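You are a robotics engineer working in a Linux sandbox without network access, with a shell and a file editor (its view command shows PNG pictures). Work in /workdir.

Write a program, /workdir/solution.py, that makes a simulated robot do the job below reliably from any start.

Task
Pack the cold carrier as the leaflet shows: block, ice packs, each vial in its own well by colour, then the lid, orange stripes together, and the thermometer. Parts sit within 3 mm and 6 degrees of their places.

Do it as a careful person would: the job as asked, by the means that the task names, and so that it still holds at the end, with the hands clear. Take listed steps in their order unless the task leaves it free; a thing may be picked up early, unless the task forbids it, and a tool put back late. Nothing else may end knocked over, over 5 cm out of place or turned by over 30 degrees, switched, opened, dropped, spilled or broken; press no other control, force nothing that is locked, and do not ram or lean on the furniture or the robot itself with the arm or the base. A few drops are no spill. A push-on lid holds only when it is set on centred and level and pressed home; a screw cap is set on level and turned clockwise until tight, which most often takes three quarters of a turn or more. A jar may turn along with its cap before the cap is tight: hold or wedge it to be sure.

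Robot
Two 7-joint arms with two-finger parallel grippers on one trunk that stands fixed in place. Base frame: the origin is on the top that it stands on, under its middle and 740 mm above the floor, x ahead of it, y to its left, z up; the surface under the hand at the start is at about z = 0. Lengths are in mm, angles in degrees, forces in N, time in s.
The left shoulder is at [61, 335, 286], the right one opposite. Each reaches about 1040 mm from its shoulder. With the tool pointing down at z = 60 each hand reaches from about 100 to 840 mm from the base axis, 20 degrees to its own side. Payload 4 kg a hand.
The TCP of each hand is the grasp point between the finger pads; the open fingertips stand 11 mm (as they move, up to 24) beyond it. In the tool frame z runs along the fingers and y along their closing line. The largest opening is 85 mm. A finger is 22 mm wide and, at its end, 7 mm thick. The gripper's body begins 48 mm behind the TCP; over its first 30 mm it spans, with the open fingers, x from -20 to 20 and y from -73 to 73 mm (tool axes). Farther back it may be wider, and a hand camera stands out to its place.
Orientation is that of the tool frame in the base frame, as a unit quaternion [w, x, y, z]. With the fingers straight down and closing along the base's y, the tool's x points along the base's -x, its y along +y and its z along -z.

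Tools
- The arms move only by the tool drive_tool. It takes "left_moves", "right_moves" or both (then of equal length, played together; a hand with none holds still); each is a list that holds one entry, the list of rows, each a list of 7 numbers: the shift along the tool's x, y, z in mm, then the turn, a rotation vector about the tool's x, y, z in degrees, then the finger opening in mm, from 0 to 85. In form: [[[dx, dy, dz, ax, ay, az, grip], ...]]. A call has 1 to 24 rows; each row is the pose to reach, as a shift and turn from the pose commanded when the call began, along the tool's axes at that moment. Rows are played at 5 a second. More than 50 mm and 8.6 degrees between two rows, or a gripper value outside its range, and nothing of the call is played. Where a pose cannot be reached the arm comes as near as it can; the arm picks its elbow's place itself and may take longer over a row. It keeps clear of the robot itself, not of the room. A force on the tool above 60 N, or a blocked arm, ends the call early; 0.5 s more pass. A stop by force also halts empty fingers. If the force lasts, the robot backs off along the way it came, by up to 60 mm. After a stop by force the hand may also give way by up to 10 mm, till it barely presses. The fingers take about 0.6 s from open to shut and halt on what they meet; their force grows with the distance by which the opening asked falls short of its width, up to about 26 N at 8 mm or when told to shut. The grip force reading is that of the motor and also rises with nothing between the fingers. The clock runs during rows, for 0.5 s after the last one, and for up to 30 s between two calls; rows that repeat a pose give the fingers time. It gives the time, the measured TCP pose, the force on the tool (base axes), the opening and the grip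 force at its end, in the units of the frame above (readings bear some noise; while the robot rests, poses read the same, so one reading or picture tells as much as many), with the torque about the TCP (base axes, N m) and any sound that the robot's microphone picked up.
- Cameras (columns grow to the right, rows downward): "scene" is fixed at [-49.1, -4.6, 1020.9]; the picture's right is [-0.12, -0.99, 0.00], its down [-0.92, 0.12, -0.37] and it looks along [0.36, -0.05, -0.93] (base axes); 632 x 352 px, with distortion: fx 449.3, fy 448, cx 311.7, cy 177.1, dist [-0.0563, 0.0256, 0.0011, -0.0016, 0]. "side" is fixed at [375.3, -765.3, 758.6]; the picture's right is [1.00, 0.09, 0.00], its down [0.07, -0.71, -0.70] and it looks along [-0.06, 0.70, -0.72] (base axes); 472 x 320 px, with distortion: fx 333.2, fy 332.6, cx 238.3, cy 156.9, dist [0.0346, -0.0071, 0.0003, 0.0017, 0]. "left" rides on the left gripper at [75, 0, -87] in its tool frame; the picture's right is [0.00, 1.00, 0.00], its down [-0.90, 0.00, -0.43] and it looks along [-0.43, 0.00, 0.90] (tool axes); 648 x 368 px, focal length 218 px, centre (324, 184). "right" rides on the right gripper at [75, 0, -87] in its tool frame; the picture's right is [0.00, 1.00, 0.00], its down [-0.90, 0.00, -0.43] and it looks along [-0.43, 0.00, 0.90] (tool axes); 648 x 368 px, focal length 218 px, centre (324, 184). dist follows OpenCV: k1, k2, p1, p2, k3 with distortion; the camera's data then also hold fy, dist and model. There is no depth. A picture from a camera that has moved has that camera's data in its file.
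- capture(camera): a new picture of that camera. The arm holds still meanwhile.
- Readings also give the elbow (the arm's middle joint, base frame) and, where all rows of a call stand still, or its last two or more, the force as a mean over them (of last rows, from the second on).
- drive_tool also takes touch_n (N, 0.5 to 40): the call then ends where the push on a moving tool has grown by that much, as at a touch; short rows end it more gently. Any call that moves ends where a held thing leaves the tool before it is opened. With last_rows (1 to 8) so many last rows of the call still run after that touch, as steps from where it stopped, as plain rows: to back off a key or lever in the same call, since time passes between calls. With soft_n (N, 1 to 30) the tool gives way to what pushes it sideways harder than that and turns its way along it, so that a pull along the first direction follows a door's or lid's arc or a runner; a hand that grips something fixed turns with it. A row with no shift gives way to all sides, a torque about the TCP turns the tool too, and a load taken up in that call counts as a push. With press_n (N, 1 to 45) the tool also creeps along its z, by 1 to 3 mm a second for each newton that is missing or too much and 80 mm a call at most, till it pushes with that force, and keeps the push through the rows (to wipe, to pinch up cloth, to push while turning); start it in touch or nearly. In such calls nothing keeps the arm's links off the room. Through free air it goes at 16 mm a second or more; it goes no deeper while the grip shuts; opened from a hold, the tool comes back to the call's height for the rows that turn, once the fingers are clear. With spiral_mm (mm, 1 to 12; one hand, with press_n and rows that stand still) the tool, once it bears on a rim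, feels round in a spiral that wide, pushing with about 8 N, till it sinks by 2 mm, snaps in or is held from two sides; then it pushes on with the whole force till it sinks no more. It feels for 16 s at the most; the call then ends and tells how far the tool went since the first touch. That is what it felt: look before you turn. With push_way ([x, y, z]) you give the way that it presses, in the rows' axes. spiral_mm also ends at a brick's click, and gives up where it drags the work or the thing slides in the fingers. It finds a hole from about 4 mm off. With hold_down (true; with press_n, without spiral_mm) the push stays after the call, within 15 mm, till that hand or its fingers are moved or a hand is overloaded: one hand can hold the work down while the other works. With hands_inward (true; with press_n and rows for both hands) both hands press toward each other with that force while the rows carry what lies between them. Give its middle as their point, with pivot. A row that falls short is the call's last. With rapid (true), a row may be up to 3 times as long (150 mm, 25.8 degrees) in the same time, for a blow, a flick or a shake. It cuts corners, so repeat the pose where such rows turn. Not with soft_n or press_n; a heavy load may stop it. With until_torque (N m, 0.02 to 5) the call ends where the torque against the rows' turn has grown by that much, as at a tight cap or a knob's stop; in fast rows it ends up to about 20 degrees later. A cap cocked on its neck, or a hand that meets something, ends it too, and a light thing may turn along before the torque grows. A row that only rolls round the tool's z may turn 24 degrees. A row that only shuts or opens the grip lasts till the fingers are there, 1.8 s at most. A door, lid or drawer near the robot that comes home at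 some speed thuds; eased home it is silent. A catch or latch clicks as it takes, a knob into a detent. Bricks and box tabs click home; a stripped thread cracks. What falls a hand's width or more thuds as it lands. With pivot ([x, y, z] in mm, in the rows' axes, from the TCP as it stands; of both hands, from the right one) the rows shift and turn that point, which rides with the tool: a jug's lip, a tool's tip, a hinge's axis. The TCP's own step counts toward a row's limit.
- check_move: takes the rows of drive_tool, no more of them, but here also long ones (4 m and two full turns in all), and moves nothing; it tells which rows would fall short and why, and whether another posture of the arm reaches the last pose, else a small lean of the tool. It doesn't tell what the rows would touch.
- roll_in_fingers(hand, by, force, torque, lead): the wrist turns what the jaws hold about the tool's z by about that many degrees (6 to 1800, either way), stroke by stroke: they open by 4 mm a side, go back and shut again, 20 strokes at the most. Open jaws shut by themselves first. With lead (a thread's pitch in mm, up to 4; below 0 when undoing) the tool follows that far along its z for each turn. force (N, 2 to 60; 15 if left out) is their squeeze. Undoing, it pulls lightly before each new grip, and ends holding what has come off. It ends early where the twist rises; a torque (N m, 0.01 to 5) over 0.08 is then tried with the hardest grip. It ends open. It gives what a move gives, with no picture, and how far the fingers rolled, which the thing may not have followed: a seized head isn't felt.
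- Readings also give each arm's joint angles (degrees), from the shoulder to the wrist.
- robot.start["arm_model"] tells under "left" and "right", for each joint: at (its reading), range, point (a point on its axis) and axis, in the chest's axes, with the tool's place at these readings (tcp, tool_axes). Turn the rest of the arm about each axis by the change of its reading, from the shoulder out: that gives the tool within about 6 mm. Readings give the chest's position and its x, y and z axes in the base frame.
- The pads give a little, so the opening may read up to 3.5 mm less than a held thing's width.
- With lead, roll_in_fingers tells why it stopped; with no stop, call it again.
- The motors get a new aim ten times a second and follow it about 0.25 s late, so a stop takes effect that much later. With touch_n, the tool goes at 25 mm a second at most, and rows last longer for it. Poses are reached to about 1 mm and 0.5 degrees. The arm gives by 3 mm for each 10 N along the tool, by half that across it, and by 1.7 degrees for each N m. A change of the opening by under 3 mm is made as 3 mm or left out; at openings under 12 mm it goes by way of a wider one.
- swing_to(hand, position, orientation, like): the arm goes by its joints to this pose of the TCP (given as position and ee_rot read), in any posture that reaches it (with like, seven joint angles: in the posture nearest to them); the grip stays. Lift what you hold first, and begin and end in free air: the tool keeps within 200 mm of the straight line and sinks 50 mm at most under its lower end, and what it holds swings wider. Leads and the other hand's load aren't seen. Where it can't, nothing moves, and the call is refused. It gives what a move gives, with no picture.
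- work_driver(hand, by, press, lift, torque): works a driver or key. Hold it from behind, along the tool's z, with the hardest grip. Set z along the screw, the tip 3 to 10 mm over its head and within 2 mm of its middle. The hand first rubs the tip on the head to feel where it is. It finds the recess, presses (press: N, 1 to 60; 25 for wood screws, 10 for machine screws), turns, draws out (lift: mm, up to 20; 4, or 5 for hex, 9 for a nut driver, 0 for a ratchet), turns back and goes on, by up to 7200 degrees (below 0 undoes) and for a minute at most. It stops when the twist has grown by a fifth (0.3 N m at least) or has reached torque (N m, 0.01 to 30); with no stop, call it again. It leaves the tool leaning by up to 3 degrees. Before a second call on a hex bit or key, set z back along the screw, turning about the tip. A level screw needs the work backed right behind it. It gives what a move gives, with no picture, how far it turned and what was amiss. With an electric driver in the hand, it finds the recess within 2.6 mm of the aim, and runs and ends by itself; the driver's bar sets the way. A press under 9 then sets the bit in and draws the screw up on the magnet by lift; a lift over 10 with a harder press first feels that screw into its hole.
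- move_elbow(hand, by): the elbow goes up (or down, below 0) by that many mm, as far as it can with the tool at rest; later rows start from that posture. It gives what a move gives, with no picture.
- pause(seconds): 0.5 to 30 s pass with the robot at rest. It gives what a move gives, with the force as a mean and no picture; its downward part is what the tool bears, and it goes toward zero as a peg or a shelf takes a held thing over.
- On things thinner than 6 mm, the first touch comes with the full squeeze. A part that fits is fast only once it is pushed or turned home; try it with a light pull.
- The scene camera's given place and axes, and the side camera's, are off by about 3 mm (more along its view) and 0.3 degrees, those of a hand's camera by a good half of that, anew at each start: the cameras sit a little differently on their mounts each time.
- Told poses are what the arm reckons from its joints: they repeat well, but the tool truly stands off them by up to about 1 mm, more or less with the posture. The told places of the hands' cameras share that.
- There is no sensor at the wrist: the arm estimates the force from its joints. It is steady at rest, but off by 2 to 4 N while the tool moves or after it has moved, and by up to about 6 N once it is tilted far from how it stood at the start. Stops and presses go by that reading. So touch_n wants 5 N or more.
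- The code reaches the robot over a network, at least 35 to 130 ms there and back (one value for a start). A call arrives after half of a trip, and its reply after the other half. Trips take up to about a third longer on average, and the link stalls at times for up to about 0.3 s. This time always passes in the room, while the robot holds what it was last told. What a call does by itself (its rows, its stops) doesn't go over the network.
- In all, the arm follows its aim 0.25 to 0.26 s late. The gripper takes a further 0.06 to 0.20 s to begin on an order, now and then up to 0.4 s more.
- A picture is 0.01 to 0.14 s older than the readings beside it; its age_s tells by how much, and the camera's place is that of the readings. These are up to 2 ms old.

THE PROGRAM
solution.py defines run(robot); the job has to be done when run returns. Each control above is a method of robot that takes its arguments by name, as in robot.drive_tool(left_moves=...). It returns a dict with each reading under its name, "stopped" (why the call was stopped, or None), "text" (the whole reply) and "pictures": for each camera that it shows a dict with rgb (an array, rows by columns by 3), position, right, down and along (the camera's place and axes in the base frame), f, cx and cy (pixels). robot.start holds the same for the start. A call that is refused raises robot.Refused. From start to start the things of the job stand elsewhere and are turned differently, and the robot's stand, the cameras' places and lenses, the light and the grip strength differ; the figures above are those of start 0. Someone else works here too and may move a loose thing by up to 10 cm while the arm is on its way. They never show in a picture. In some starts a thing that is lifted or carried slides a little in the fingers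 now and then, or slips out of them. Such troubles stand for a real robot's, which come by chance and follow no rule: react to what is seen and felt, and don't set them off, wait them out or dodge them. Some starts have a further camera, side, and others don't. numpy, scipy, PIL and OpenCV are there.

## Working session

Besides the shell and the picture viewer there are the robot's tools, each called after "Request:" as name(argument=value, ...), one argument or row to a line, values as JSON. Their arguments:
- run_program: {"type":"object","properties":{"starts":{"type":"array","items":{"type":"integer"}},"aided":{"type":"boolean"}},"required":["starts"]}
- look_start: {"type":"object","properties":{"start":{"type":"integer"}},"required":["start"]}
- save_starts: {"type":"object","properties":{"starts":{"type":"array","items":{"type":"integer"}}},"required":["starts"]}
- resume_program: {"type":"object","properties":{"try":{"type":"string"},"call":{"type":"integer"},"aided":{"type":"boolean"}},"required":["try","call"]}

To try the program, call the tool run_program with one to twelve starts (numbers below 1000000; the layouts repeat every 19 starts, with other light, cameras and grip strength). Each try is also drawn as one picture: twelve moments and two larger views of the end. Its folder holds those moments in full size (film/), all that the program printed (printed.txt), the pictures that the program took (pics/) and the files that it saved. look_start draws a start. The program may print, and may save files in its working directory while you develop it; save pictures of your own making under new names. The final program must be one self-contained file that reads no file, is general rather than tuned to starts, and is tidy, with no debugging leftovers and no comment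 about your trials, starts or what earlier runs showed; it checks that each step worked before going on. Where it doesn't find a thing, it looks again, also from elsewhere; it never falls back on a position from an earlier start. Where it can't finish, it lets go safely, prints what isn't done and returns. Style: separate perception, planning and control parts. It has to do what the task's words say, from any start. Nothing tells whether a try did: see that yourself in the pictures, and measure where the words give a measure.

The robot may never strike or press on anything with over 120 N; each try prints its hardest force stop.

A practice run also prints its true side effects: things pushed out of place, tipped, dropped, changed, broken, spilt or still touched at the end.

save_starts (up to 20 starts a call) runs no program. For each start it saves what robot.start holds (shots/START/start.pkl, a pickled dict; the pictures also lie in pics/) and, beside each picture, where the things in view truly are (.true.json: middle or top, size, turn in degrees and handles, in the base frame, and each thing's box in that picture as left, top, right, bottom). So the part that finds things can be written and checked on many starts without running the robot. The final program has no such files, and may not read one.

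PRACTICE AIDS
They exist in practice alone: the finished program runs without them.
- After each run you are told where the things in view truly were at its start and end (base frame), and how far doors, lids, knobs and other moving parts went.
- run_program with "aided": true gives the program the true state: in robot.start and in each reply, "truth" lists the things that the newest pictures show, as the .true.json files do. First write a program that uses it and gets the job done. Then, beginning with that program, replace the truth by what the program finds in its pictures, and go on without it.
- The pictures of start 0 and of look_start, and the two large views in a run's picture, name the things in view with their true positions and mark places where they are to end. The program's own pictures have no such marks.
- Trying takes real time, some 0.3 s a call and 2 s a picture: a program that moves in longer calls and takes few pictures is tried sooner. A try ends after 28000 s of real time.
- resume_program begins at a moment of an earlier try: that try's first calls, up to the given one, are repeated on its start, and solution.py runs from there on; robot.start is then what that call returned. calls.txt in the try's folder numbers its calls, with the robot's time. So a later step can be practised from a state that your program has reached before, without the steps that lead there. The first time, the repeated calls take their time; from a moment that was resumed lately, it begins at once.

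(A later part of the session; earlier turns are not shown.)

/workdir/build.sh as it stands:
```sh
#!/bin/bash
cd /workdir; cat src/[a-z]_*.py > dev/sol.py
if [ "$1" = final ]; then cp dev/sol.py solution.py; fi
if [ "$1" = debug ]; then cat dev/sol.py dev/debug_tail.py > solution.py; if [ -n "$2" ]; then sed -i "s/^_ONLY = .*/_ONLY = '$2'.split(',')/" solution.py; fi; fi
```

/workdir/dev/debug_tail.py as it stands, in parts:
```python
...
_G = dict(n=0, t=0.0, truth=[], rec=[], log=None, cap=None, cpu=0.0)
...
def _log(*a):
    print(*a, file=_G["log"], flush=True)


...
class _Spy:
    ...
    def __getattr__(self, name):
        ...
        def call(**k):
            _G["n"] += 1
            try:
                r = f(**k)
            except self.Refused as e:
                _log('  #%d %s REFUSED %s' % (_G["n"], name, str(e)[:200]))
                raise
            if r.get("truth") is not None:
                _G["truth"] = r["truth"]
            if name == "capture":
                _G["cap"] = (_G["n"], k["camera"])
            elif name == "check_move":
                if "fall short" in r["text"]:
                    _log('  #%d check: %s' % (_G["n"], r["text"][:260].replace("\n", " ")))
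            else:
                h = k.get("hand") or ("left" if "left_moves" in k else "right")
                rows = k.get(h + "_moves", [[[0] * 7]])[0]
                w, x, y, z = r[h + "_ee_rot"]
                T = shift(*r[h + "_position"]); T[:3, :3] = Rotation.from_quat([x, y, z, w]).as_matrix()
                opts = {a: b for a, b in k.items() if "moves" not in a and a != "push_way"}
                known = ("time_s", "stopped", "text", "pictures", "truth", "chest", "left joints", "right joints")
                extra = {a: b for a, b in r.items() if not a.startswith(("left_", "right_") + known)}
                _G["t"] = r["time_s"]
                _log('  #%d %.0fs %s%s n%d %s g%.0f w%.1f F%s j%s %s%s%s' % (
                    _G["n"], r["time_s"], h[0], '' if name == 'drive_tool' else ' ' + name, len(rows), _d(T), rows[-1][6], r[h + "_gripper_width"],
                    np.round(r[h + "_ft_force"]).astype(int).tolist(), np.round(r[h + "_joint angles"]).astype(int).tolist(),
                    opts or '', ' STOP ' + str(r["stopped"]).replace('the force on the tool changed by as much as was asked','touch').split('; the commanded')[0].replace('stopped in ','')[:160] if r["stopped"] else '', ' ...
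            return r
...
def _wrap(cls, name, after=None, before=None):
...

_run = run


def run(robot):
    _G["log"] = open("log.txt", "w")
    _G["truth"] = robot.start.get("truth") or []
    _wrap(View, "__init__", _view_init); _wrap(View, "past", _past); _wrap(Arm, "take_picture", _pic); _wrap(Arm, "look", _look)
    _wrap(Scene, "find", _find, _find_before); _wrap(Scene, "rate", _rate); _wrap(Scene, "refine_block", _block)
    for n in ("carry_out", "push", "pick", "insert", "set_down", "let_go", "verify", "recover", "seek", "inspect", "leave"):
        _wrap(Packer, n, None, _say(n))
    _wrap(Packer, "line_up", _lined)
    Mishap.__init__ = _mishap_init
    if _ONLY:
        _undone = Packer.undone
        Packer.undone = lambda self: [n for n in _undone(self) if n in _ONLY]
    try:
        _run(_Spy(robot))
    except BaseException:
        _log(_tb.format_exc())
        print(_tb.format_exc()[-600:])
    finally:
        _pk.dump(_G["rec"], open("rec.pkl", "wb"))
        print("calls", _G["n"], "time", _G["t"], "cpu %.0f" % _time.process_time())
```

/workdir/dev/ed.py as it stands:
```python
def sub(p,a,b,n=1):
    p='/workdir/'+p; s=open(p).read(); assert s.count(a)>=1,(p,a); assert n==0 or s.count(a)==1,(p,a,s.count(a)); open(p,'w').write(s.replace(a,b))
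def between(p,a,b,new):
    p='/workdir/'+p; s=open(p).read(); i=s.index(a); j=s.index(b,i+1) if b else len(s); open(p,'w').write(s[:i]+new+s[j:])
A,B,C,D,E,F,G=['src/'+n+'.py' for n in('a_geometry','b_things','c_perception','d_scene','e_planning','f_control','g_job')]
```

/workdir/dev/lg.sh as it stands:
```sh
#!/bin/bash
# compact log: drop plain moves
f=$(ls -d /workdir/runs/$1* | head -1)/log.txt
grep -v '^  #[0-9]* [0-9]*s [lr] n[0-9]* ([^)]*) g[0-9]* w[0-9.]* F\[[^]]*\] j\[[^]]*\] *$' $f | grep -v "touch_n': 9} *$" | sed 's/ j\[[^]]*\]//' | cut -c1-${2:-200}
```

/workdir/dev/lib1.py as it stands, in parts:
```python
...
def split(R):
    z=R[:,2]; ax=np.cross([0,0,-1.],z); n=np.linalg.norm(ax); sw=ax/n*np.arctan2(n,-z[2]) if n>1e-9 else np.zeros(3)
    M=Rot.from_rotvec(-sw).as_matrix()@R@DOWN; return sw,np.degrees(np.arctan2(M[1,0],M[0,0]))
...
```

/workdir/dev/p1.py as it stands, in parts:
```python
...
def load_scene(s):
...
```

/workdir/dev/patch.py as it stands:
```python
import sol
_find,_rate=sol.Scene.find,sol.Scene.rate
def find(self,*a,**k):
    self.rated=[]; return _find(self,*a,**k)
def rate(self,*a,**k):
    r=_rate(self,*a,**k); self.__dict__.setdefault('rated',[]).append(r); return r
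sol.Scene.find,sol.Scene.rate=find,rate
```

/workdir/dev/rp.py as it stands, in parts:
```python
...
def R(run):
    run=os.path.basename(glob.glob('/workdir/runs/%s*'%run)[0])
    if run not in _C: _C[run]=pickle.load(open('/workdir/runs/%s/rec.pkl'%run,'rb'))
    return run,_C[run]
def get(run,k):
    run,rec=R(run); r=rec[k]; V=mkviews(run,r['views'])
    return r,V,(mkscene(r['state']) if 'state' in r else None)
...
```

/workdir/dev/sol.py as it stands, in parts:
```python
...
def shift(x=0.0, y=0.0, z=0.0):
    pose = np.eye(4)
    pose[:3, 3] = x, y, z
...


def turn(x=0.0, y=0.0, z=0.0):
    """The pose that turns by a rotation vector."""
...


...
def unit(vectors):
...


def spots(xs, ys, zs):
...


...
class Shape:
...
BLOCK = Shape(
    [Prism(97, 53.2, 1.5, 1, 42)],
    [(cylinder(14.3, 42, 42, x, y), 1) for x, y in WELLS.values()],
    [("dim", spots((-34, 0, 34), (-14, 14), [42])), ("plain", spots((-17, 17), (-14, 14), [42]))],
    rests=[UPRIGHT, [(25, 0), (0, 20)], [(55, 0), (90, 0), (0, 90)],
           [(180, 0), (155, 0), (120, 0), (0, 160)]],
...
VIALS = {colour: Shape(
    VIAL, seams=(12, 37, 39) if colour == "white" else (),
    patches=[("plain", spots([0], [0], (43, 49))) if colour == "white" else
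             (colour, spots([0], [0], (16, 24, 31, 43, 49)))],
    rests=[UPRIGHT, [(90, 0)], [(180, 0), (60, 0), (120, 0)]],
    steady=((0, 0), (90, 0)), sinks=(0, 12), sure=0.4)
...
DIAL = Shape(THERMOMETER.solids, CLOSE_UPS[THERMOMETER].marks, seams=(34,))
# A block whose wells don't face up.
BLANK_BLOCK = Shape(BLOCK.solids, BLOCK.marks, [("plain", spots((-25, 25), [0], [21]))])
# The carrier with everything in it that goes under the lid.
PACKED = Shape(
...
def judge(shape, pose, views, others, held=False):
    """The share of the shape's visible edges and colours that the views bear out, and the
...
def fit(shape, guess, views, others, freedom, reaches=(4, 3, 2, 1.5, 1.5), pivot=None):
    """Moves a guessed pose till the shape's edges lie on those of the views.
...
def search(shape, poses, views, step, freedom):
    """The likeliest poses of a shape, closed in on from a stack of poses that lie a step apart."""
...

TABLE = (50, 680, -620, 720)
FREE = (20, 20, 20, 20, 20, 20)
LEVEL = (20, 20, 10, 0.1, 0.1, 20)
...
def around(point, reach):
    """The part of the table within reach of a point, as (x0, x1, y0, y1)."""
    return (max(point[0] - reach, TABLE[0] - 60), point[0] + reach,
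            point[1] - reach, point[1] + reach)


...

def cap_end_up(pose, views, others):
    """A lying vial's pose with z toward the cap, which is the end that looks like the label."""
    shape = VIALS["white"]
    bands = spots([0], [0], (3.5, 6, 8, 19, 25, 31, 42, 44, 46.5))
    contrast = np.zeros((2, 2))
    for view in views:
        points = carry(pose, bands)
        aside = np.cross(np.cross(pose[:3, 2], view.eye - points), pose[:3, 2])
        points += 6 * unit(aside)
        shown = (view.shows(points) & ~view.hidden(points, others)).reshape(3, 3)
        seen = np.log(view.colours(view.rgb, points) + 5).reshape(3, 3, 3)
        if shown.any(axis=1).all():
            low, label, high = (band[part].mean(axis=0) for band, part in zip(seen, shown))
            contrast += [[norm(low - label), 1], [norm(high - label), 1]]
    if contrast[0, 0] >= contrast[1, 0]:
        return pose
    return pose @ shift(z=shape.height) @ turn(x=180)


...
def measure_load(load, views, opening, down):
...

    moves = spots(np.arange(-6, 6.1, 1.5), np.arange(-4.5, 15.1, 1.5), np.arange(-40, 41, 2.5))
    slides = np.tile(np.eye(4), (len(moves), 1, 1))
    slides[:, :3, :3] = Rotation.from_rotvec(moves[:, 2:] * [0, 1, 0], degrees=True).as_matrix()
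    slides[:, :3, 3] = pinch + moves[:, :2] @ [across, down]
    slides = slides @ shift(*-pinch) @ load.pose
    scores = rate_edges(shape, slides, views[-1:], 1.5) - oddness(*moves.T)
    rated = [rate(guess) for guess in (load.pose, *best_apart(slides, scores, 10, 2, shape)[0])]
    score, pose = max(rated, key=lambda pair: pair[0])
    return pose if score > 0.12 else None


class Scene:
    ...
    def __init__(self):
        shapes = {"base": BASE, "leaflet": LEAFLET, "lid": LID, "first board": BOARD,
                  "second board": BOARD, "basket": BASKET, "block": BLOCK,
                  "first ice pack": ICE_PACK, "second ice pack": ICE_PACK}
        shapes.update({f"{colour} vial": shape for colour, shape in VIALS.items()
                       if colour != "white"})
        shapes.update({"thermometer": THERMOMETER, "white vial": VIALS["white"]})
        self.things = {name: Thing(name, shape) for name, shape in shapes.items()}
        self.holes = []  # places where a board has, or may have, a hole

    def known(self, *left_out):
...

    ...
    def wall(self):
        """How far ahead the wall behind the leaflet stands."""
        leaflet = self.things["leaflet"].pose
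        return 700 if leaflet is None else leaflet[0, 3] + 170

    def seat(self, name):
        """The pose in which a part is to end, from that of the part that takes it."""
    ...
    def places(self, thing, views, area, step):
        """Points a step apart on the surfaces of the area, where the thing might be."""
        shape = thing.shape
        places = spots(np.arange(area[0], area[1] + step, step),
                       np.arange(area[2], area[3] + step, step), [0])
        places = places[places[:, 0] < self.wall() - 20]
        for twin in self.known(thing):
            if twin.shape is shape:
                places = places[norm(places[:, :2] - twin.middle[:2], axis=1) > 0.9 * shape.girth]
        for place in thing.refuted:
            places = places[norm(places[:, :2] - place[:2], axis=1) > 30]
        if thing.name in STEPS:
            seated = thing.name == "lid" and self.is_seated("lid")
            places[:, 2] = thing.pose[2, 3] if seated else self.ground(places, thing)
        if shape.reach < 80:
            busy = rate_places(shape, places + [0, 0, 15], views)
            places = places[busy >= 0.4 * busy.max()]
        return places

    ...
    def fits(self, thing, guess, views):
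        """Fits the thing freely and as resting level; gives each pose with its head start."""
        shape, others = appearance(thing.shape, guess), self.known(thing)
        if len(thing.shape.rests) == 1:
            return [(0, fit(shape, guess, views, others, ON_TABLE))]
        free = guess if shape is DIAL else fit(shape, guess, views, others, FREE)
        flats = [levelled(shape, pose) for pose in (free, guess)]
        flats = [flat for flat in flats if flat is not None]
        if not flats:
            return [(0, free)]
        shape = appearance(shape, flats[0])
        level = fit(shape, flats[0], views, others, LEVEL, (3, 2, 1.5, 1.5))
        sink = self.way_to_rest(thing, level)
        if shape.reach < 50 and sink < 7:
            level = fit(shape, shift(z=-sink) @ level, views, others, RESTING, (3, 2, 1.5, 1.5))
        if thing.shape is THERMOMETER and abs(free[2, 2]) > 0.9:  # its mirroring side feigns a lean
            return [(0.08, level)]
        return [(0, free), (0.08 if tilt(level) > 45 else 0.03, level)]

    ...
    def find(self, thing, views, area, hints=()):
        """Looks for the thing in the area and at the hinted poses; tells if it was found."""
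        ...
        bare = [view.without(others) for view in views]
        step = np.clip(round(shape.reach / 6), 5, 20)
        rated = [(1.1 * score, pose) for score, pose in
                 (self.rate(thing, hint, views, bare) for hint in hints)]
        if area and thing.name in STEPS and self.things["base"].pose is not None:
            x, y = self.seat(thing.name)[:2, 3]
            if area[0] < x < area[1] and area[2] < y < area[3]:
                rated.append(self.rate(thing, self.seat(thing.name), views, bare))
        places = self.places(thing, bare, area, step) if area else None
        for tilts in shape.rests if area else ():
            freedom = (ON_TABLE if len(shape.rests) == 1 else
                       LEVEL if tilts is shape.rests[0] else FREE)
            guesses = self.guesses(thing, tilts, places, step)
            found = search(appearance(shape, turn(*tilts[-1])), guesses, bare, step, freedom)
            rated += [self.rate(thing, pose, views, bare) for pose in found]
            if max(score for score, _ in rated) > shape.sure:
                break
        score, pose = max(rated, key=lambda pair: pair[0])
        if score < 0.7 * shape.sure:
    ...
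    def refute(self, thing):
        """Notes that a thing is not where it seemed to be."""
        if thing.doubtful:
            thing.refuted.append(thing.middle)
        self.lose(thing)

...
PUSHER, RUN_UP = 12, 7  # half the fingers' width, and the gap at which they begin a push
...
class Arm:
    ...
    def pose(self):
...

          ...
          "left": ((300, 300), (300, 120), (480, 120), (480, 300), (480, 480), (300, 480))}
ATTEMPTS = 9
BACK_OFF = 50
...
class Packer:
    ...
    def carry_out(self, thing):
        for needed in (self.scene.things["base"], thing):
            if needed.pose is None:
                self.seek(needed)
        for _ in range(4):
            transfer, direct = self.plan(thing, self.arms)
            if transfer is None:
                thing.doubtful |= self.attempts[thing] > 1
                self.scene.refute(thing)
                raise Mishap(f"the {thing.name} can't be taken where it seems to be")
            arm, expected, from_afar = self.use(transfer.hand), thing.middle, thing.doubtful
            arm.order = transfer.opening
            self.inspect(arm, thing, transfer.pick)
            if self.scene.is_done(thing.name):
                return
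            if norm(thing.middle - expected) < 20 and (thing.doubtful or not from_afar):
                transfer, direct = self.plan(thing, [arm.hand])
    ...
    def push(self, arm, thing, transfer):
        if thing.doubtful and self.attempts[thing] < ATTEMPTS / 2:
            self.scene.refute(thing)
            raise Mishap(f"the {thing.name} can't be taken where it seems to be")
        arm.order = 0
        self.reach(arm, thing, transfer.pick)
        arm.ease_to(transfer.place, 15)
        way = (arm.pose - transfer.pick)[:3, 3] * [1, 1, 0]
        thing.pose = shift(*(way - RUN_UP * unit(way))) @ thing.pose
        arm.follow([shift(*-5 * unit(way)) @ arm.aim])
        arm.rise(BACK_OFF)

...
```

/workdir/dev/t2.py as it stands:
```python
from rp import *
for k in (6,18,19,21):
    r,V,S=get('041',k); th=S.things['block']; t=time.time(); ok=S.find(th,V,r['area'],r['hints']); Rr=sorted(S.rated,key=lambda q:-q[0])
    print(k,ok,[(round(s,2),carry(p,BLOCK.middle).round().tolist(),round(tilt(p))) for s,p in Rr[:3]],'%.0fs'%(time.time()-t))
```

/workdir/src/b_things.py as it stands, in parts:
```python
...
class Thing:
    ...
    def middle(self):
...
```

```bash
cd /workdir/dev && cat > e1.py <<'E'
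from ed import *
sub(B,'''# A block whose wells don't face up.
BLANK_BLOCK = Shape(BLOCK.solids, BLOCK.marks, [("plain", spots((-25, 25), [0], [21]))])
''','''# A block whose wells don't face up, and the wells alone.
BLANK_BLOCK = Shape(BLOCK.solids, BLOCK.marks, [("plain", spots((-25, 25), [0], [21]))])
BLOCK_WELLS = Shape(BLOCK.solids, BLOCK.marks, marks_only=True)
''')
sub(D,'''def cap_end_up(''','''def end_for_end(shape, pose):
    return pose @ shift(*shape.middle) @ turn(x=180) @ shift(*-shape.middle)


def wells_up(pose, views, others):
    """A block's pose with z toward the face that shows wells, or away from one that shows none."""
    def evidence(option):
        edges, _, length = judge(BLOCK_WELLS, option, views, others)
        return (edges - 0.15) * length

    return max(pose, end_for_end(BLOCK, pose), key=evidence)


def cap_end_up(''')
sub(D,'''    if contrast[0, 0] >= contrast[1, 0]:
        return pose
    return pose @ shift(z=shape.height) @ turn(x=180)
''','''    return pose if contrast[0, 0] >= contrast[1, 0] else end_for_end(shape, pose)
''')
sub(D,'''        free = guess if shape is DIAL else fit(shape, guess, views, others, FREE)
''','''        free = guess if shape is DIAL else fit(shape, guess, views, others, FREE)
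        if thing.shape is BLOCK and wells_up(free, views, others) is not free:
            free = guess = fit(shape, end_for_end(shape, free), views, others, FREE, (2, 1.5, 1.5))
''')
E
python3 e1.py; ../build.sh; python3 -c "
from sol import *
print(VIALS['white'].middle, VIALS['white'].height)"; cat > t1.py <<'E'
from rp import *
for d in sorted(glob.glob('/workdir/runs/0[234]*/rec.pkl'))[int(sys.argv[1])::2]:
    run=d.split('/')[-2]; out=[]
    if run<'025': continue
    _,rec=R(run)
    for k,r in enumerate(rec):
        if r['kind']=='find' and r['name']=='block':
            try: r,V,S=get(run,k)
            except Exception as e: continue
            th=S.things['block']; O=S.known(th)
            t=[t for t in r['truth'] if t['name']=='cold block']
            if not t: continue
            t=t[0]; p=shift(*t['centre'])@turn(z=t['yaw'])@turn(x=t['tilt'])@shift(z=-21); p=fit(BLOCK,p,V,O,FREE)
            a,b=judge(BLOCK_WELLS,p,V,O),judge(BLOCK_WELLS,end_for_end(BLOCK,p),V,O)
            if t['tilt']>5 or a[0]<0.35: out.append('t%d %.2f(%d)/%.2f(%d)'%(t['tilt'],a[0],a[2],b[0],b[2]))
    if out: print(run[-3:],*out,end=' | ',flush=True)
E
export OMP_NUM_THREADS=1 OPENBLAS_NUM_THREADS=1; (python3 t1.py 0 > /tmp/o0 & python3 t1.py 1 > /tmp/o1; wait; cat /tmp/o0 /tmp/o1)
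```

```text
[-4.4408921e-16  4.4408921e-16  2.5750000e+01] 50.0
209 t155 0.00(0)/0.02(1658) t155 0.00(0)/0.00(0) t155 0.00(0)/0.00(0) t155 0.00(0)/0.01(1697) t155 0.00(0)/0.02(292) t155 0.00(0)/-0.00(917) t155 0.00(0)/0.01(1691) t155 0.00(0)/0.00(0) t155 0.00(0)/0.00(0) | 119 t90 0.00(0)/0.06(478) t90 0.00(0)/0.10(166) t90 -0.01(216)/0.00(0) t28 0.15(928)/0.00(0) t28 0.01(578)/0.00(0) | 
```

```bash
cd /workdir/dev && cat > e1.py <<'E'
from ed import *
sub(D,'(edges - 0.15) * length','(edges - 0.2) * length')
sub(D,'''        """Notes that a thing is not where it seemed to be."""
        if thing.doubtful:
''','''        """Notes that a thing is not where it seemed to be. A place that is doubtful, or where it
        has been lost before, is left out of the next searches."""
        again = thing.last_place is not None and norm(thing.last_place - thing.middle) < 30
        if thing.doubtful or again:
''')
sub(G,'''                thing.doubtful |= self.attempts[thing] > 1
''','')
between(G,'''        if thing.doubtful and self.attempts''','''        arm.order = 0''','')
sub(G,'''        thing.pose = shift(*(way - RUN_UP * unit(way))) @ thing.pose
''','''        pushed = shift(*(way - RUN_UP * unit(way))) @ thing.pose
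        self.scene.refute(thing)
        thing.pose = pushed
''')
sub(G,'ATTEMPTS = 9','ATTEMPTS = 12')
T='dev/debug_tail.py'
sub(T,'''            _G["n"] += 1
            try:
''','''            if name == "drive_tool" and _G.get("count") is not None and "touch_n" not in k and "press_n" not in k:
                key = [a for a in k if "moves" in a][0]
                rows = k[key][0]
                if _G["count"] < len(rows):
                    rows = [list(r) for r in rows[:_G["count"] + 2]]
                    rows += [list(rows[-1])]
                    for r in rows[max(0, _G["count"] - 1):]:
                        r[6] = min(85, _G["dropw"] + 12)
                    _G["count"] = None
                    _log('## FORCED DROP')
                    call(**{key: [rows]})
                    return call(**{key: [[[0, 0, 0, 0, 0, 0, 0]]]})
                _G["count"] -= len(rows)
            _G["n"] += 1
            try:
''')
sub(T,'''_run = run
''','''def _picked(r, memo, self, arm, thing, transfer):
    _G["count"] = None
    if _DROP and thing.name not in _G.setdefault("dropped", []):
        _G["dropped"].append(thing.name)
        if _G["rng"].uniform() < (_DROP if "vial" not in thing.name else 0.6 * _DROP):
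            _G["count"], _G["dropw"] = int(_G["rng"].integers(3, 20)), transfer.grasp.width


_DROP = 0
_run = run
''')
sub(T,'''    _wrap(Packer, "line_up", _lined)
''','''    _wrap(Packer, "line_up", _lined); _wrap(Packer, "pick", _picked)
    _G["rng"] = np.random.default_rng(int(robot.start["pictures"]["scene"]["rgb"].sum()))
''')
E
python3 e1.py; cd ..; cat >> build.sh <<'E'
if [ "$1" = drop ]; then cat dev/sol.py dev/debug_tail.py | sed 's/^_DROP = 0/_DROP = 1.0/' > solution.py; if [ -n "$2" ]; then sed -i "s/^_ONLY = .*/_ONLY = '$2'.split(',')/" solution.py; fi; fi
E
./build.sh debug block; awk 'length>100' dev/sol.py; cd dev; OMP_NUM_THREADS=1 python3 t2.py
```

```text
6 True [(np.float64(0.66), [408.0, -157.0, 28.0], 157), (np.float64(0.66), [408.0, -158.0, 30.0], 157), (np.float64(0.45), [639.0, 641.0, 33.0], 161)] 11s
18 True [(np.float64(0.69), [408.0, -158.0, 29.0], 153), (np.float64(0.39), [407.0, -65.0, 44.0], 180), (np.float64(0.36), [645.0, 648.0, 20.0], 180)] 11s
19 True [(np.float64(0.6), [408.0, -158.0, 30.0], 152), (np.float64(0.28), [408.0, -166.0, 34.0], 180), (np.float64(0.14), [431.0, -167.0, 28.0], 180)] 1s
21 True [(np.float64(0.47), [645.0, 642.0, 32.0], 162), (np.float64(0.4), [407.0, -64.0, 44.0], 180), (np.float64(0.38), [645.0, 644.0, 29.0], 169)] 11s
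```

Request:
resume_program(
  try="039_start209",
  call=67,
  aided=true,
)

```text
start 209: the program crashed; ended at 100 s after 0 calls; force stops 0; side effects: none; picture: runs/042_start209/film.png
truly, at the start (base frame, mm): cold carrier base middle [408.0, -63.0, 26.0], turned 1.0 degrees; cold block middle [458.0, -204.0, 37.0], turned 87.0 degrees; cold carrier lid middle [447.0, 208.0, 63.0], turned -90.0 degrees; frozen vial middle [362.0, -233.0, 29.0], turned -90.0 degrees; frozen vial middle [362.0, -308.0, 29.0], turned -90.0 degrees; frozen vial middle [337.0, -446.0, 25.0], turned 2.0 degrees; frozen vial middle [297.0, -233.0, 29.0], turned -90.0 degrees; frozen vial middle [240.0, -323.0, 25.0], turned 106.0 degrees; frozen vial middle [251.0, -446.0, 25.0], turned -2.0 degrees; ice pack middle [307.0, 258.0, 37.0], turned -90.0 degrees; ice pack middle [307.0, 158.0, 37.0], turned -90.0 degrees; dial thermometer middle [462.0, -383.0, 28.0], turned -90.0 degrees; vial board middle [387.0, -308.0, 19.0], turned -90.0 degrees; ice pack board middle [387.0, 208.0, 8.0], turned -90.0 degrees; cold carrier leaflet middle [644.0, -50.0, 133.0], turned -90.0 degrees
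truly, at the end (base frame, mm): cold carrier base middle [408.0, -63.0, 26.0], turned 1.0 degrees; cold block middle [408.0, -158.0, 30.0], turned 2.0 degrees; cold carrier lid middle [447.0, 208.0, 63.0], turned -90.0 degrees; frozen vial middle [362.0, -233.0, 29.0], turned -90.0 degrees; frozen vial middle [362.0, -308.0, 29.0], turned -90.0 degrees; frozen vial middle [337.0, -446.0, 25.0], turned 2.0 degrees; frozen vial middle [297.0, -233.0, 29.0], turned -90.0 degrees; frozen vial middle [240.0, -323.0, 25.0], turned 106.0 degrees; frozen vial middle [251.0, -446.0, 25.0], turned -2.0 degrees; ice pack middle [307.0, 258.0, 37.0], turned -90.0 degrees; ice pack middle [307.0, 158.0, 37.0], turned -90.0 degrees; dial thermometer middle [462.0, -383.0, 28.0], turned -90.0 degrees; cold carrier leaflet middle [644.0, -50.0, 133.0], turned -90.0 degrees; teal t-shirt middle [404.0, 480.0, 49.0], its own corners (two of the hem, then the upper outer ends) [[413.0, 387.0, 10.0], [385.0, 490.0, 7.0], [534.0, 399.0, 17.0], [344.0, 412.0, 6.0]], the middle of its top edge [436.0, 589.0, 10.0], 12% lying open; ice pack board middle [387.0, 208.0, 8.0], turned -90.0 degrees; laundry basket middle [427.0, 488.0, 43.0], turned 0.0 degrees
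Traceback (most recent call last):
  File "solution.py", line 2488, in run
    _G["rng"] = np.random.default_rng(int(robot.start["pictures"]["scene"]["rgb"].sum()))
                                          ~~~~~~~~~~~~~~~~~~~~~~~^^^^^^^^^
KeyError: 'scene'
```

```bash
cd /workdir/dev && ./lg.sh 042 200 | grep -v "^find\[[0-9]*\] \(leaf\|lid\|first\|second\|basket\|.* vial\|thermo\)" | tail -n +3 | head -90
```

```text
(no output)
```

```bash
cd /workdir/dev && cat > e1.py <<'E'
from ed import *
sub('dev/debug_tail.py','int(robot.start["pictures"]["scene"]["rgb"].sum())','')
sub(B,'spots((-25, 25), [0], [21])','spots((-25, 25), [0], [6])')
sub(D,'''        places = places[places[:, 0] < self.wall() - 20]
''','''        leaflet = self.things["leaflet"].pose
        aside = 0 if leaflet is None else np.abs(places[:, 1] - leaflet[1, 3])
        places = places[(places[:, 0] < self.wall() - 20) & (aside < TABLE_WIDTH / 2)]
''')
sub(D,'''TABLE = (50, 680, -620, 720)
''','''TABLE = (50, 680, -620, 720)  # the area in which things may stand, as (x0, x1, y0, y1)
TABLE_WIDTH = 1280            # with the leaflet in its middle
''')
sub(D,'''of a point, as (x0, x1, y0, y1)."""''','''of a point."""''')
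sub(D,'0.4 * busy.max()]','0.4 * busy.max(initial=0)]')
sub(D,'''if area else None
        for tilts in shape.rests if area else ():''','''if area else ()
        for tilts in shape.rests if len(places) else ():''')
sub(D,'''        score, pose = max(rated, key=lambda pair: pair[0])
        if score < 0.7''','''        score, pose = max(rated, key=lambda pair: pair[0], default=(0, None))
        if score < 0.7''')
E
python3 e1.py; ../build.sh debug block; cat > t1.py <<'E'
from rp import *
from p1 import load_scene
for s in range(59,78):
    S=load_scene(s); y=S.things['leaflet'].pose[1,3]; ys=[t.middle[1]-y for t in S.known()]
    print(round(y),round(min(ys)),round(max(ys)),end=' | ')
r,V,S=get('041',19); print(S.find(S.things['white vial'],V,(100,200,900,1000)), S.find(S.things['lid'],V,(100,200,900,1000)))
E
export OMP_NUM_THREADS=1; python3 t1.py; python3 t2.py
```

```text
127 -405 345 | -51 -455 315 | -99 -344 319 | -49 -429 315 | -34 -414 291 | -48 -418 313 | 131 -386 334 | -50 -424 309 | 150 -409 321 | -49 -407 286 | 150 -410 309 | -48 -422 304 | 151 -338 307 | -64 -403 322 | -50 -397 308 | -64 -381 339 | 150 -333 308 | -52 -395 308 | 149 -334 308 | False False
6 True [(np.float64(0.58), [408.0, -157.0, 26.0], 163), (np.float64(0.39), [408.0, -160.0, 25.0], 180), (np.float64(0.22), [427.0, -152.0, 18.0], 180)] 4s
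18 True [(np.float64(0.69), [408.0, -158.0, 29.0], 153), (np.float64(0.42), [408.0, -156.0, 26.0], 180), (np.float64(0.41), [408.0, -158.0, 23.0], 180)] 11s
19 True [(np.float64(0.6), [408.0, -158.0, 30.0], 152), (np.float64(0.28), [408.0, -166.0, 34.0], 180), (np.float64(0.15), [431.0, -167.0, 28.0], 180)] 1s
21 False [(np.float64(0.26), [643.0, -617.0, 42.0], 180), (np.float64(0.25), [564.0, -625.0, 22.0], 180), (np.float64(0.24), [517.0, -271.0, 44.0], 90)] 29s
```

Request:
resume_program(
  try="039_start209",
  call=67,
  aided=true,
)

```text
start 209: the program ran to its end; ended at 281 s after 121 calls; force stops 0; side effects: none; picture: runs/043_start209/film.png
truly, at the start (base frame, mm): cold carrier base middle [408.0, -63.0, 26.0], turned 1.0 degrees; cold block middle [458.0, -204.0, 37.0], turned 87.0 degrees; cold carrier lid middle [447.0, 208.0, 63.0], turned -90.0 degrees; frozen vial middle [362.0, -233.0, 29.0], turned -90.0 degrees; frozen vial middle [362.0, -308.0, 29.0], turned -90.0 degrees; frozen vial middle [337.0, -446.0, 25.0], turned 2.0 degrees; frozen vial middle [297.0, -233.0, 29.0], turned -90.0 degrees; frozen vial middle [240.0, -323.0, 25.0], turned 106.0 degrees; frozen vial middle [251.0, -446.0, 25.0], turned -2.0 degrees; ice pack middle [307.0, 258.0, 37.0], turned -90.0 degrees; ice pack middle [307.0, 158.0, 37.0], turned -90.0 degrees; dial thermometer middle [462.0, -383.0, 28.0], turned -90.0 degrees; vial board middle [387.0, -308.0, 19.0], turned -90.0 degrees; ice pack board middle [387.0, 208.0, 8.0], turned -90.0 degrees; cold carrier leaflet middle [644.0, -50.0, 133.0], turned -90.0 degrees
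truly, at the end (base frame, mm): cold carrier base middle [408.0, -63.0, 26.0], turned 1.0 degrees; cold block middle [408.0, -63.0, 45.0], turned -179.0 degrees; cold carrier lid middle [447.0, 208.0, 63.0], turned -90.0 degrees; frozen vial middle [362.0, -233.0, 29.0], turned -90.0 degrees; frozen vial middle [362.0, -308.0, 29.0], turned -90.0 degrees; frozen vial middle [337.0, -446.0, 25.0], turned 2.0 degrees; frozen vial middle [297.0, -234.0, 29.0], turned -90.0 degrees; frozen vial middle [240.0, -323.0, 25.0], turned 106.0 degrees; frozen vial middle [251.0, -446.0, 25.0], turned -2.0 degrees; ice pack middle [307.0, 258.0, 37.0], turned -90.0 degrees; ice pack middle [307.0, 158.0, 37.0], turned -90.0 degrees; dial thermometer middle [462.0, -383.0, 28.0], turned -90.0 degrees; teal t-shirt middle [404.0, 480.0, 49.0], its own corners (two of the hem, then the upper outer ends) [[413.0, 387.0, 10.0], [385.0, 490.0, 7.0], [534.0, 399.0, 17.0], [344.0, 412.0, 6.0]], the middle of its top edge [436.0, 589.0, 10.0], 12% lying open; laundry basket middle [427.0, 488.0, 43.0], turned 0.0 degrees; vial board middle [387.0, -308.0, 19.0], turned -90.0 degrees
The carrier is packed.
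calls 121 time 281.1 cpu 52
```

```bash
cd /workdir/dev && ./lg.sh 043 200 | grep -v "^find\[[0-9]*\] \(leaf\|lid\|first\|second\|basket\|.* vial\|thermo\)" | tail -n +3 | head -90
```

```text
find[0] base ok 0.64/0.33 hint 0.00 [408.6,-62.9,25.2 t0.1 y0.7] err(0.6,0.1,-0.8) true t0 y1.0  1.5s
find[6] block ok 0.59/0.28 hint 0.00 [407.9,-157.4,26.7 t162.3 y-178.4] err(-0.1,0.6,-3.3) true t155 y2.0  4.3s
== carry_out block
== inspect right block 
find[16] block ok 0.66/0.21 hint 0.66 [408.4,-158.1,30.1 t156.7 y-178.4] err(0.4,-0.1,0.1) true t155 y2.0  0.7s
== push right block c9 pick(476.3,-156.2,51.2 l0 y-178) place(379.4,-159.0,51.2 l0 y-178) o60/0
  #57 187s r n23 (379.3,-158.9,50.4 l0 y-178) g0 w0.0 F[2, 0, 0] {'touch_n': 15}
== carry_out block
== inspect left block 
find[17] block ok 0.51/0.31 hint 0.27 [319.4,-154.4,28.2 t159.9 y-180.0] err(0.4,-0.4,-0.8) true t159 y0.0  1.2s
== pick left block c1339 pick(274.0,-150.7,44.8 l49 y31) place(238.2,-100.0,93.2 l45 y-0) o76/68
== set_down left c1339 pick(274.0,-150.7,44.8 l49 y31) place(238.2,-100.0,93.2 l45 y-0) o76/68
  #77 225s l n23 (237.8,-99.7,94.0 l45 y0) g0 w54.0 F[-1, 3, -3] {'touch_n': 6} STOP row 12 (left hand): touch
== let_go left 
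== carry_out block
== inspect left block 
find[18] block ok 0.72/0.38 hint 0.26 [239.1,-100.1,20.5 t0.0 y0.2] err(0.1,-0.1,-0.5) true t0 y-180.0  0.6s
== inspect right block 
find[19] block ok 0.79/0.48 hint 0.79 [238.7,-100.0,20.9 t0.0 y0.2] err(-0.3,-0.0,-0.1) true t0 y-180.0  0.6s
== pick right block c32 pick(241.2,-100.0,51.4 l10 y-180) place(411.1,-62.8,74.9 l10 y-179) o76/68
== insert right block
load[20] kept 0.69 slid 0.74 foot moved [ 0.2 -0.1 -0.4] turn [ 0.  -0.1 -0. ] [408.7,-63.6,98.3 t0.1 y0.6] err(-0.3,0.4,0.3) true t0 y-179.0 0.1s
find[21] base ok 0.61/0.38 hint 0.61 [408.4,-62.9,26.1 t0.1 y0.7] err(0.4,0.1,0.1) true t0 y1.0  0.6s
   place (410.0,-62.9,75.1 l10 y-179)
  #109 266s r n5 (410.0,-61.9,115.2 l10 y-179) g0 w54.0 F[1, 1, -5] {'touch_n': 7}
  #110 268s r n4 (410.0,-62.7,107.0 l10 y-179) g0 w54.0 F[-1, 1, -5] {'touch_n': 7}
  #111 271s r n16 (409.3,-62.5,75.1 l10 y-179) g0 w54.0 F[1, 0, -6] {'touch_n': 7} STOP row 14 (right hand): touch
== let_go right 
== verify right block
find[22] base ok 0.60/0.39 hint 0.60 [408.6,-62.9,25.9 t0.2 y0.6] err(0.6,0.1,-0.1) true t0 y1.0  0.4s
find[23] block ok 0.83/0.00 hint 0.83 [408.1,-62.9,45.4 t0.1 y0.5] err(0.1,0.1,0.4) true t0 y-179.0  0.1s
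== leave 
```

```bash
cd /workdir && ./build.sh drop && cat > dev/drops.py <<'E'
import sys,re,glob
for d in sorted(sum((glob.glob('/workdir/runs/%s*'%a) for a in sys.argv[1:]),[])):
    L=open(d+'/log.txt').read().split('\n'); print(d.split('/')[-1])
    idx=[i for i,l in enumerate(L) if 'MISHAP' in l and 'slipped' in l]
    for i in idx:
        nm=L[i].split('the ')[1].split(' has')[0]
        j=next((k for k in range(i,len(L)) if L[k].startswith('== carry_out') and nm not in L[k] or (k>i and k in idx)),len(L))
        f=[x for x in L[i:j] if x.startswith('find[') and nm in x and ' ok ' in x]
        m=re.search(r'\[([-\d.]+,[-\d.]+,[-\d.]+ t[\d.]+)',f[0].split(' hint ')[1]).group(1) if f else None
        acts=''.join({'push':'P','set_down':'d','insert':'I','seek':'s'}.get(x.split()[1],'') if x.startswith('== ') else '!' if 'MISHAP' in x else 'n' if 'NOT FOUND' in x else '' for x in L[i+1:j])
        print('   L%d'%i,nm,m,'DOUBT' if f and 'DOUBT' in f[0] else '',acts)
E
```

```text
(no output)
```

Request:
run_program(
  starts=[300,301,302,303],
  aided=true,
)

```text
start 300: the program ran to its end; ended at 1293 s after 1052 calls; force stops 0; side effects: none; picture: runs/044_start300/film.png
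truly, at the start (base frame, mm): cold carrier base middle [359.0, -86.0, 26.0], turned -2.0 degrees; cold block middle [462.0, -268.0, 37.0], turned -90.0 degrees; cold carrier lid middle [447.0, 208.0, 63.0], turned -90.0 degrees; frozen vial middle [362.0, -233.0, 29.0], turned -90.0 degrees; frozen vial middle [362.0, -308.0, 29.0], turned -90.0 degrees; frozen vial middle [362.0, -383.0, 29.0], turned -90.0 degrees; frozen vial middle [297.0, -233.0, 29.0], turned -90.0 degrees; frozen vial middle [297.0, -308.0, 29.0], turned -90.0 degrees; frozen vial middle [362.0, -467.0, 25.0], turned 2.0 degrees; ice pack middle [307.0, 258.0, 37.0], turned -90.0 degrees; ice pack middle [307.0, 158.0, 37.0], turned -90.0 degrees; dial thermometer middle [462.0, -383.0, 28.0], turned -90.0 degrees; vial board middle [387.0, -308.0, 19.0], turned -90.0 degrees; cold carrier leaflet middle [643.0, -63.0, 133.0], turned -89.0 degrees; ice pack board middle [387.0, 208.0, 8.0], turned -90.0 degrees
truly, at the end (base frame, mm): cold carrier base middle [359.0, -86.0, 26.0], turned -2.0 degrees; cold block middle [359.0, -86.0, 45.0], turned 178.0 degrees; cold carrier lid middle [447.0, 208.0, 63.0], turned -90.0 degrees; frozen vial middle [361.0, -233.0, 29.0], turned -90.0 degrees; frozen vial middle [362.0, -308.0, 29.0], turned -90.0 degrees; frozen vial middle [351.0, -151.0, 7.0], turned 85.0 degrees; frozen vial middle [296.0, -233.0, 29.0], turned -90.0 degrees; frozen vial middle [297.0, -308.0, 29.0], turned -90.0 degrees; frozen vial middle [362.0, -467.0, 25.0], turned 2.0 degrees; ice pack middle [428.0, -89.0, 49.0], turned 178.0 degrees; ice pack middle [291.0, -83.0, 49.0], turned -2.0 degrees; dial thermometer middle [462.0, -383.0, 28.0], turned -90.0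 degrees; teal t-shirt middle [404.0, 480.0, 49.0], its own corners (two of the hem, then the upper outer ends) [[413.0, 387.0, 10.0], [385.0, 490.0, 7.0], [534.0, 399.0, 17.0], [344.0, 412.0, 6.0]], the middle of its top edge [436.0, 589.0, 10.0], 12% lying open; laundry basket middle [427.0, 488.0, 43.0], turned 0.0 degrees; vial board middle [387.0, -308.0, 19.0], turned -90.0 degrees
Trying again: the block has slipped.
Trying again: the first ice pack has slipped.
Trying again: the second ice pack has slipped.
Trying again: the green vial has slipped.
Trying again: the green vial is not where it was.
Trying again: the green vial has been overlooked.
Trying again: the green vial is not where it was.
Trying again: the green vial has been overlooked.
Trying again: the green vial is not where it was.
Trying again: the green vial has been overlooked.
Trying again: the green vial is not where it was.
Trying again: the green vial has been overlooked.
Trying again: the green vial is not where it was.
Trying again: the green vial has been overlooked.
Trying again: the green vial is not where it was.
Stopped: the green vial won't go in. Not done: green vial, red vial, white vial, yellow vial, black vial, blue vial, lid, thermometer.
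calls 1052 time 1292.8 cpu 368

start 301: the program ran to its end; ended at 1051 s after 782 calls; force stops 0; side effects: none; picture: runs/044_start301/film.png
truly, at the start (base frame, mm): cold carrier base middle [395.0, -67.0, 26.0], turned -4.0 degrees; cold block middle [468.0, -281.0, 37.0], turned -76.0 degrees; cold carrier lid middle [447.0, 208.0, 63.0], turned -90.0 degrees; frozen vial middle [353.0, -227.0, 29.0], turned -90.0 degrees; frozen vial middle [353.0, -302.0, 29.0], turned -90.0 degrees; frozen vial middle [353.0, -377.0, 29.0], turned -90.0 degrees; frozen vial middle [288.0, -227.0, 29.0], turned -90.0 degrees; frozen vial middle [288.0, -302.0, 29.0], turned -90.0 degrees; frozen vial middle [330.0, -447.0, 25.0], turned 141.0 degrees; ice pack middle [307.0, 258.0, 37.0], turned -90.0 degrees; ice pack middle [307.0, 158.0, 37.0], turned -90.0 degrees; dial thermometer middle [567.0, -433.0, 24.0], turned 55.0 degrees; vial board middle [378.0, -302.0, 19.0], turned -90.0 degrees; cold carrier leaflet middle [644.0, -50.0, 133.0], turned -90.0 degrees; ice pack board middle [387.0, 208.0, 8.0], turned -90.0 degrees
truly, at the end (base frame, mm): cold carrier base middle [395.0, -66.0, 26.0], turned -4.0 degrees; cold block middle [396.0, -66.0, 45.0], turned -4.0 degrees; cold carrier lid middle [395.0, -65.0, 89.0], turned -4.0 degrees; frozen vial middle [395.0, -79.0, 65.0], turned -96.0 degrees; frozen vial middle [428.0, -82.0, 65.0], turned -76.0 degrees; frozen vial middle [362.0, -50.0, 65.0], turned -72.0 degrees; frozen vial middle [397.0, -52.0, 65.0], turned -74.0 degrees; frozen vial middle [430.0, -55.0, 65.0], turned -169.0 degrees; frozen vial middle [361.0, -77.0, 65.0], turned -150.0 degrees; ice pack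 middle [464.0, -70.0, 49.0], turned -4.0 degrees; ice pack middle [327.0, -60.0, 49.0], turned -4.0 degrees; dial thermometer middle [453.0, -34.0, 102.0], turned -3.0 degrees; teal t-shirt middle [404.0, 480.0, 49.0], its own corners (two of the hem, then the upper outer ends) [[413.0, 387.0, 10.0], [385.0, 490.0, 7.0], [534.0, 399.0, 17.0], [344.0, 412.0, 6.0]], the middle of its top edge [436.0, 589.0, 10.0], 12% lying open; laundry basket middle [427.0, 488.0, 43.0], turned 0.0 degrees; vial board middle [378.0, -302.0, 19.0], turned -90.0 degrees
Trying again: the block has slipped.
Trying again: the first ice pack has slipped.
Trying again: the second ice pack has slipped.
Trying again: the fingers didn't close on the second ice pack.
Trying again: the fingers didn't close on the second ice pack.
Trying again: the fingers didn't close on the second ice pack.
Trying again: the white vial has slipped.
Trying again: the yellow vial has slipped.
Trying again: the black vial has slipped.
Trying again: the lid has slipped.
Trying again: the thermometer has slipped.
The carrier is packed.
calls 782 time 1050.9 cpu 244

start 302: the program ran to its end; ended at 1183 s after 896 calls; force stops 0; side effects: none; picture: runs/044_start302/film.png
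truly, at the start (base frame, mm): cold carrier base middle [201.0, -31.0, 26.0], turned -33.0 degrees; cold block middle [394.0, -275.0, 37.0], turned 95.0 degrees; cold carrier lid middle [325.0, 232.0, 63.0], turned -92.0 degrees; frozen vial middle [262.0, -233.0, 29.0], turned -90.0 degrees; frozen vial middle [262.0, -308.0, 29.0], turned -90.0 degrees; frozen vial middle [262.0, -383.0, 29.0], turned -90.0 degrees; frozen vial middle [197.0, -233.0, 29.0], turned -90.0 degrees; frozen vial middle [197.0, -308.0, 29.0], turned -90.0 degrees; frozen vial middle [220.0, -446.0, 25.0], turned -9.0 degrees; ice pack middle [206.0, 275.0, 37.0], turned -91.0 degrees; ice pack middle [204.0, 175.0, 37.0], turned -91.0 degrees; dial thermometer middle [362.0, -383.0, 28.0], turned -90.0 degrees; cold carrier leaflet middle [548.0, -65.0, 133.0], turned -90.0 degrees; vial board middle [287.0, -308.0, 19.0], turned -90.0 degrees; ice pack board middle [285.0, 223.0, 8.0], turned -91.0 degrees
truly, at the end (base frame, mm): cold carrier base middle [200.0, -32.0, 26.0], turned -34.0 degrees; cold block middle [200.0, -31.0, 45.0], turned 146.0 degrees; cold carrier lid middle [201.0, -31.0, 89.0], turned -34.0 degrees; frozen vial middle [193.0, -43.0, 65.0], turned -148.0 degrees; frozen vial middle [221.0, -61.0, 65.0], turned -32.0 degrees; frozen vial middle [180.0, -1.0, 65.0], turned 153.0 degrees; frozen vial middle [209.0, -20.0, 65.0], turned -164.0 degrees; frozen vial middle [236.0, -38.0, 65.0], turned -74.0 degrees; frozen vial middle [164.0, -23.0, 65.0], turned 87.0 degrees; ice pack middle [256.0, -69.0, 49.0], turned -34.0 degrees; ice pack middle [143.0, 5.0, 49.0], turned 146.0 degrees; dial thermometer middle [267.0, -33.0, 102.0], turned -33.0 degrees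; teal t-shirt middle [304.0, 480.0, 49.0], its own corners (two of the hem, then the upper outer ends) [[313.0, 387.0, 10.0], [285.0, 490.0, 7.0], [434.0, 399.0, 17.0], [244.0, 412.0, 6.0]], the middle of its top edge [336.0, 589.0, 10.0], 12% lying open; laundry basket middle [327.0, 488.0, 43.0], turned 0.0 degrees; vial board middle [287.0, -308.0, 19.0], turned -90.0 degrees
Trying again: the block has slipped.
Trying again: the first ice pack has slipped.
Trying again: the second ice pack has slipped.
Trying again: the green vial has slipped.
Trying again: the red vial has slipped.
Trying again: the black vial has slipped.
Trying again: there is no room over the carrier.
Trying again: the blue vial has slipped.
Trying again: the lid has slipped.
Trying again: the thermometer has slipped.
The carrier is packed.
calls 896 time 1183.1 cpu 253

start 303: the program ran to its end; ended at 1227 s after 855 calls; force stops 0; side effects: none; picture: runs/044_start303/film.png
truly, at the start (base frame, mm): cold carrier base middle [328.0, 190.0, 26.0], turned -175.0 degrees; cold block middle [436.0, 20.0, 37.0], turned 97.0 degrees; cold carrier lid middle [447.0, 408.0, 63.0], turned -90.0 degrees; frozen vial middle [362.0, -33.0, 29.0], turned -90.0 degrees; frozen vial middle [362.0, -108.0, 29.0], turned -90.0 degrees; frozen vial middle [362.0, -183.0, 29.0], turned -90.0 degrees; frozen vial middle [297.0, -33.0, 29.0], turned -90.0 degrees; frozen vial middle [297.0, -108.0, 29.0], turned -90.0 degrees; frozen vial middle [297.0, -183.0, 29.0], turned -90.0 degrees; ice pack middle [307.0, 458.0, 37.0], turned -90.0 degrees; ice pack middle [307.0, 358.0, 37.0], turned -90.0 degrees; dial thermometer middle [606.0, -153.0, 24.0], turned -62.0 degrees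; ice pack board middle [387.0, 408.0, 8.0], turned -90.0 degrees; vial board middle [387.0, -108.0, 19.0], turned -90.0 degrees; teal t-shirt middle [404.0, 680.0, 49.0], its own corners (two of the hem, then the upper outer ends) [[413.0, 587.0, 10.0], [385.0, 690.0, 7.0], [534.0, 599.0, 17.0], [344.0, 612.0, 6.0]], the middle of its top edge [436.0, 789.0, 10.0], 12% lying open; cold carrier leaflet middle [644.0, 150.0, 133.0], turned -90.0 degrees
truly, at the end (base frame, mm): cold carrier base middle [328.0, 190.0, 26.0], turned -175.0 degrees; cold block middle [328.0, 190.0, 45.0], turned -175.0 degrees; cold carrier lid middle [328.0, 191.0, 89.0], turned -175.0 degrees; frozen vial middle [327.0, 204.0, 65.0], turned -167.0 degrees; frozen vial middle [293.0, 201.0, 65.0], turned -59.0 degrees; frozen vial middle [364.0, 178.0, 65.0], turned -66.0 degrees; frozen vial middle [330.0, 177.0, 65.0], turned -119.0 degrees; frozen vial middle [295.0, 173.0, 65.0], turned -51.0 degrees; frozen vial middle [361.0, 207.0, 65.0], turned -38.0 degrees; ice pack middle [395.0, 195.0, 49.0], turned -175.0 degrees; ice pack middle [260.0, 184.0, 49.0], turned -175.0 degrees; dial thermometer middle [275.0, 153.0, 102.0], turned -174.0 degrees; teal t-shirt middle [404.0, 680.0, 49.0], its own corners (two of the hem, then the upper outer ends) [[413.0, 587.0, 10.0], [385.0, 690.0, 7.0], [534.0, 599.0, 17.0], [344.0, 612.0, 6.0]], the middle of its top edge [436.0, 789.0, 10.0], 12% lying open; laundry basket middle [427.0, 688.0, 43.0], turned 0.0 degrees; ice pack board middle [387.0, 408.0, 8.0], turned -90.0 degrees
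Trying again: the block has slipped.
Trying again: the first ice pack has slipped.
Trying again: the fingers didn't close on the first ice pack.
Trying again: the fingers didn't close on the first ice pack.
Trying again: the fingers didn't close on the first ice pack.
Trying again: the fingers didn't close on the first ice pack.
Trying again: the fingers didn't close on the first ice pack.
Trying again: the fingers didn't close on the first ice pack.
Trying again: the second ice pack has slipped.
Trying again: the green vial has slipped.
Trying again: the red vial has slipped.
Trying again: the yellow vial has slipped.
Trying again: the black vial has slipped.
Trying again: the lid has slipped.
Trying again: the thermometer has slipped.
The carrier is packed.
calls 855 time 1226.8 cpu 276
```

```bash
cd /workdir && python3 dev/drops.py 044
```

```text
044_start300
   L51 block 403.9,-173.1,37.1 t8.1  sPPPdI
   L157 first ice pack 232.3,-109.2,33.1 t0.1  sI
   L209 second ice pack 418.5,8.6,9.0 t90.0  sdI
   L283 green vial 352.0,-151.4,6.3 t90.0 DOUBT sn!snnn!sn!snnn!sn!snnn!sn!snnn!sn!snnn!sn!
044_start301
   L69 block 438.2,-181.2,37.6 t0.0  sI
   L121 first ice pack 253.0,-58.9,33.1 t0.1  sI
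   L173 second ice pack 310.9,231.2,23.7 t90.0  s!!!dI
   L348 white vial 353.4,42.6,6.3 t90.0  sI
   L403 yellow vial 318.4,-23.1,77.6 t0.0  sI
   L455 black vial 387.4,-191.3,21.2 t90.0  sdI
   L557 lid 401.6,135.7,61.7 t0.1  sI
   L609 thermometer 554.4,-390.3,24.2 t180.0  sdI
044_start302
   L85 block 393.8,-277.4,38.1 t0.0  sI
   L136 first ice pack 202.3,125.5,48.3 t0.0  sI
   L190 second ice pack 297.6,-107.7,23.3 t120.4  sI
   L241 green vial 86.2,-116.5,6.4 t90.0 DOUBT sdI
   L324 red vial 282.7,-6.3,6.3 t90.0  sdIn
   L478 black vial 227.3,-188.3,21.9 t90.0  sdIn!dI
   L580 blue vial 271.6,-199.9,41.4 t0.0  sI
   L633 lid 324.4,231.1,62.2 t0.1  sI
   L706 thermometer 325.3,-77.9,15.6 t90.0  sdI
044_start303
   L51 block 319.5,298.5,37.2 t0.0  sI
   L102 first ice pack 359.2,291.1,24.5 t90.0  s!!!!!!dI
   L271 second ice pack 196.4,188.0,32.9 t0.1  sI
   L328 green vial 361.9,-182.5,28.7 t0.0  sI
   L384 red vial 373.4,227.9,76.6 t0.0  sI
   L465 yellow vial 400.2,284.4,21.4 t90.0 DOUBT sdI
   L542 black vial 394.6,66.3,6.3 t90.0  sIn
   L636 lid 340.2,364.3,62.0 t0.0  sI
   L689 thermometer 591.9,-138.4,15.6 t90.0  sdI
```

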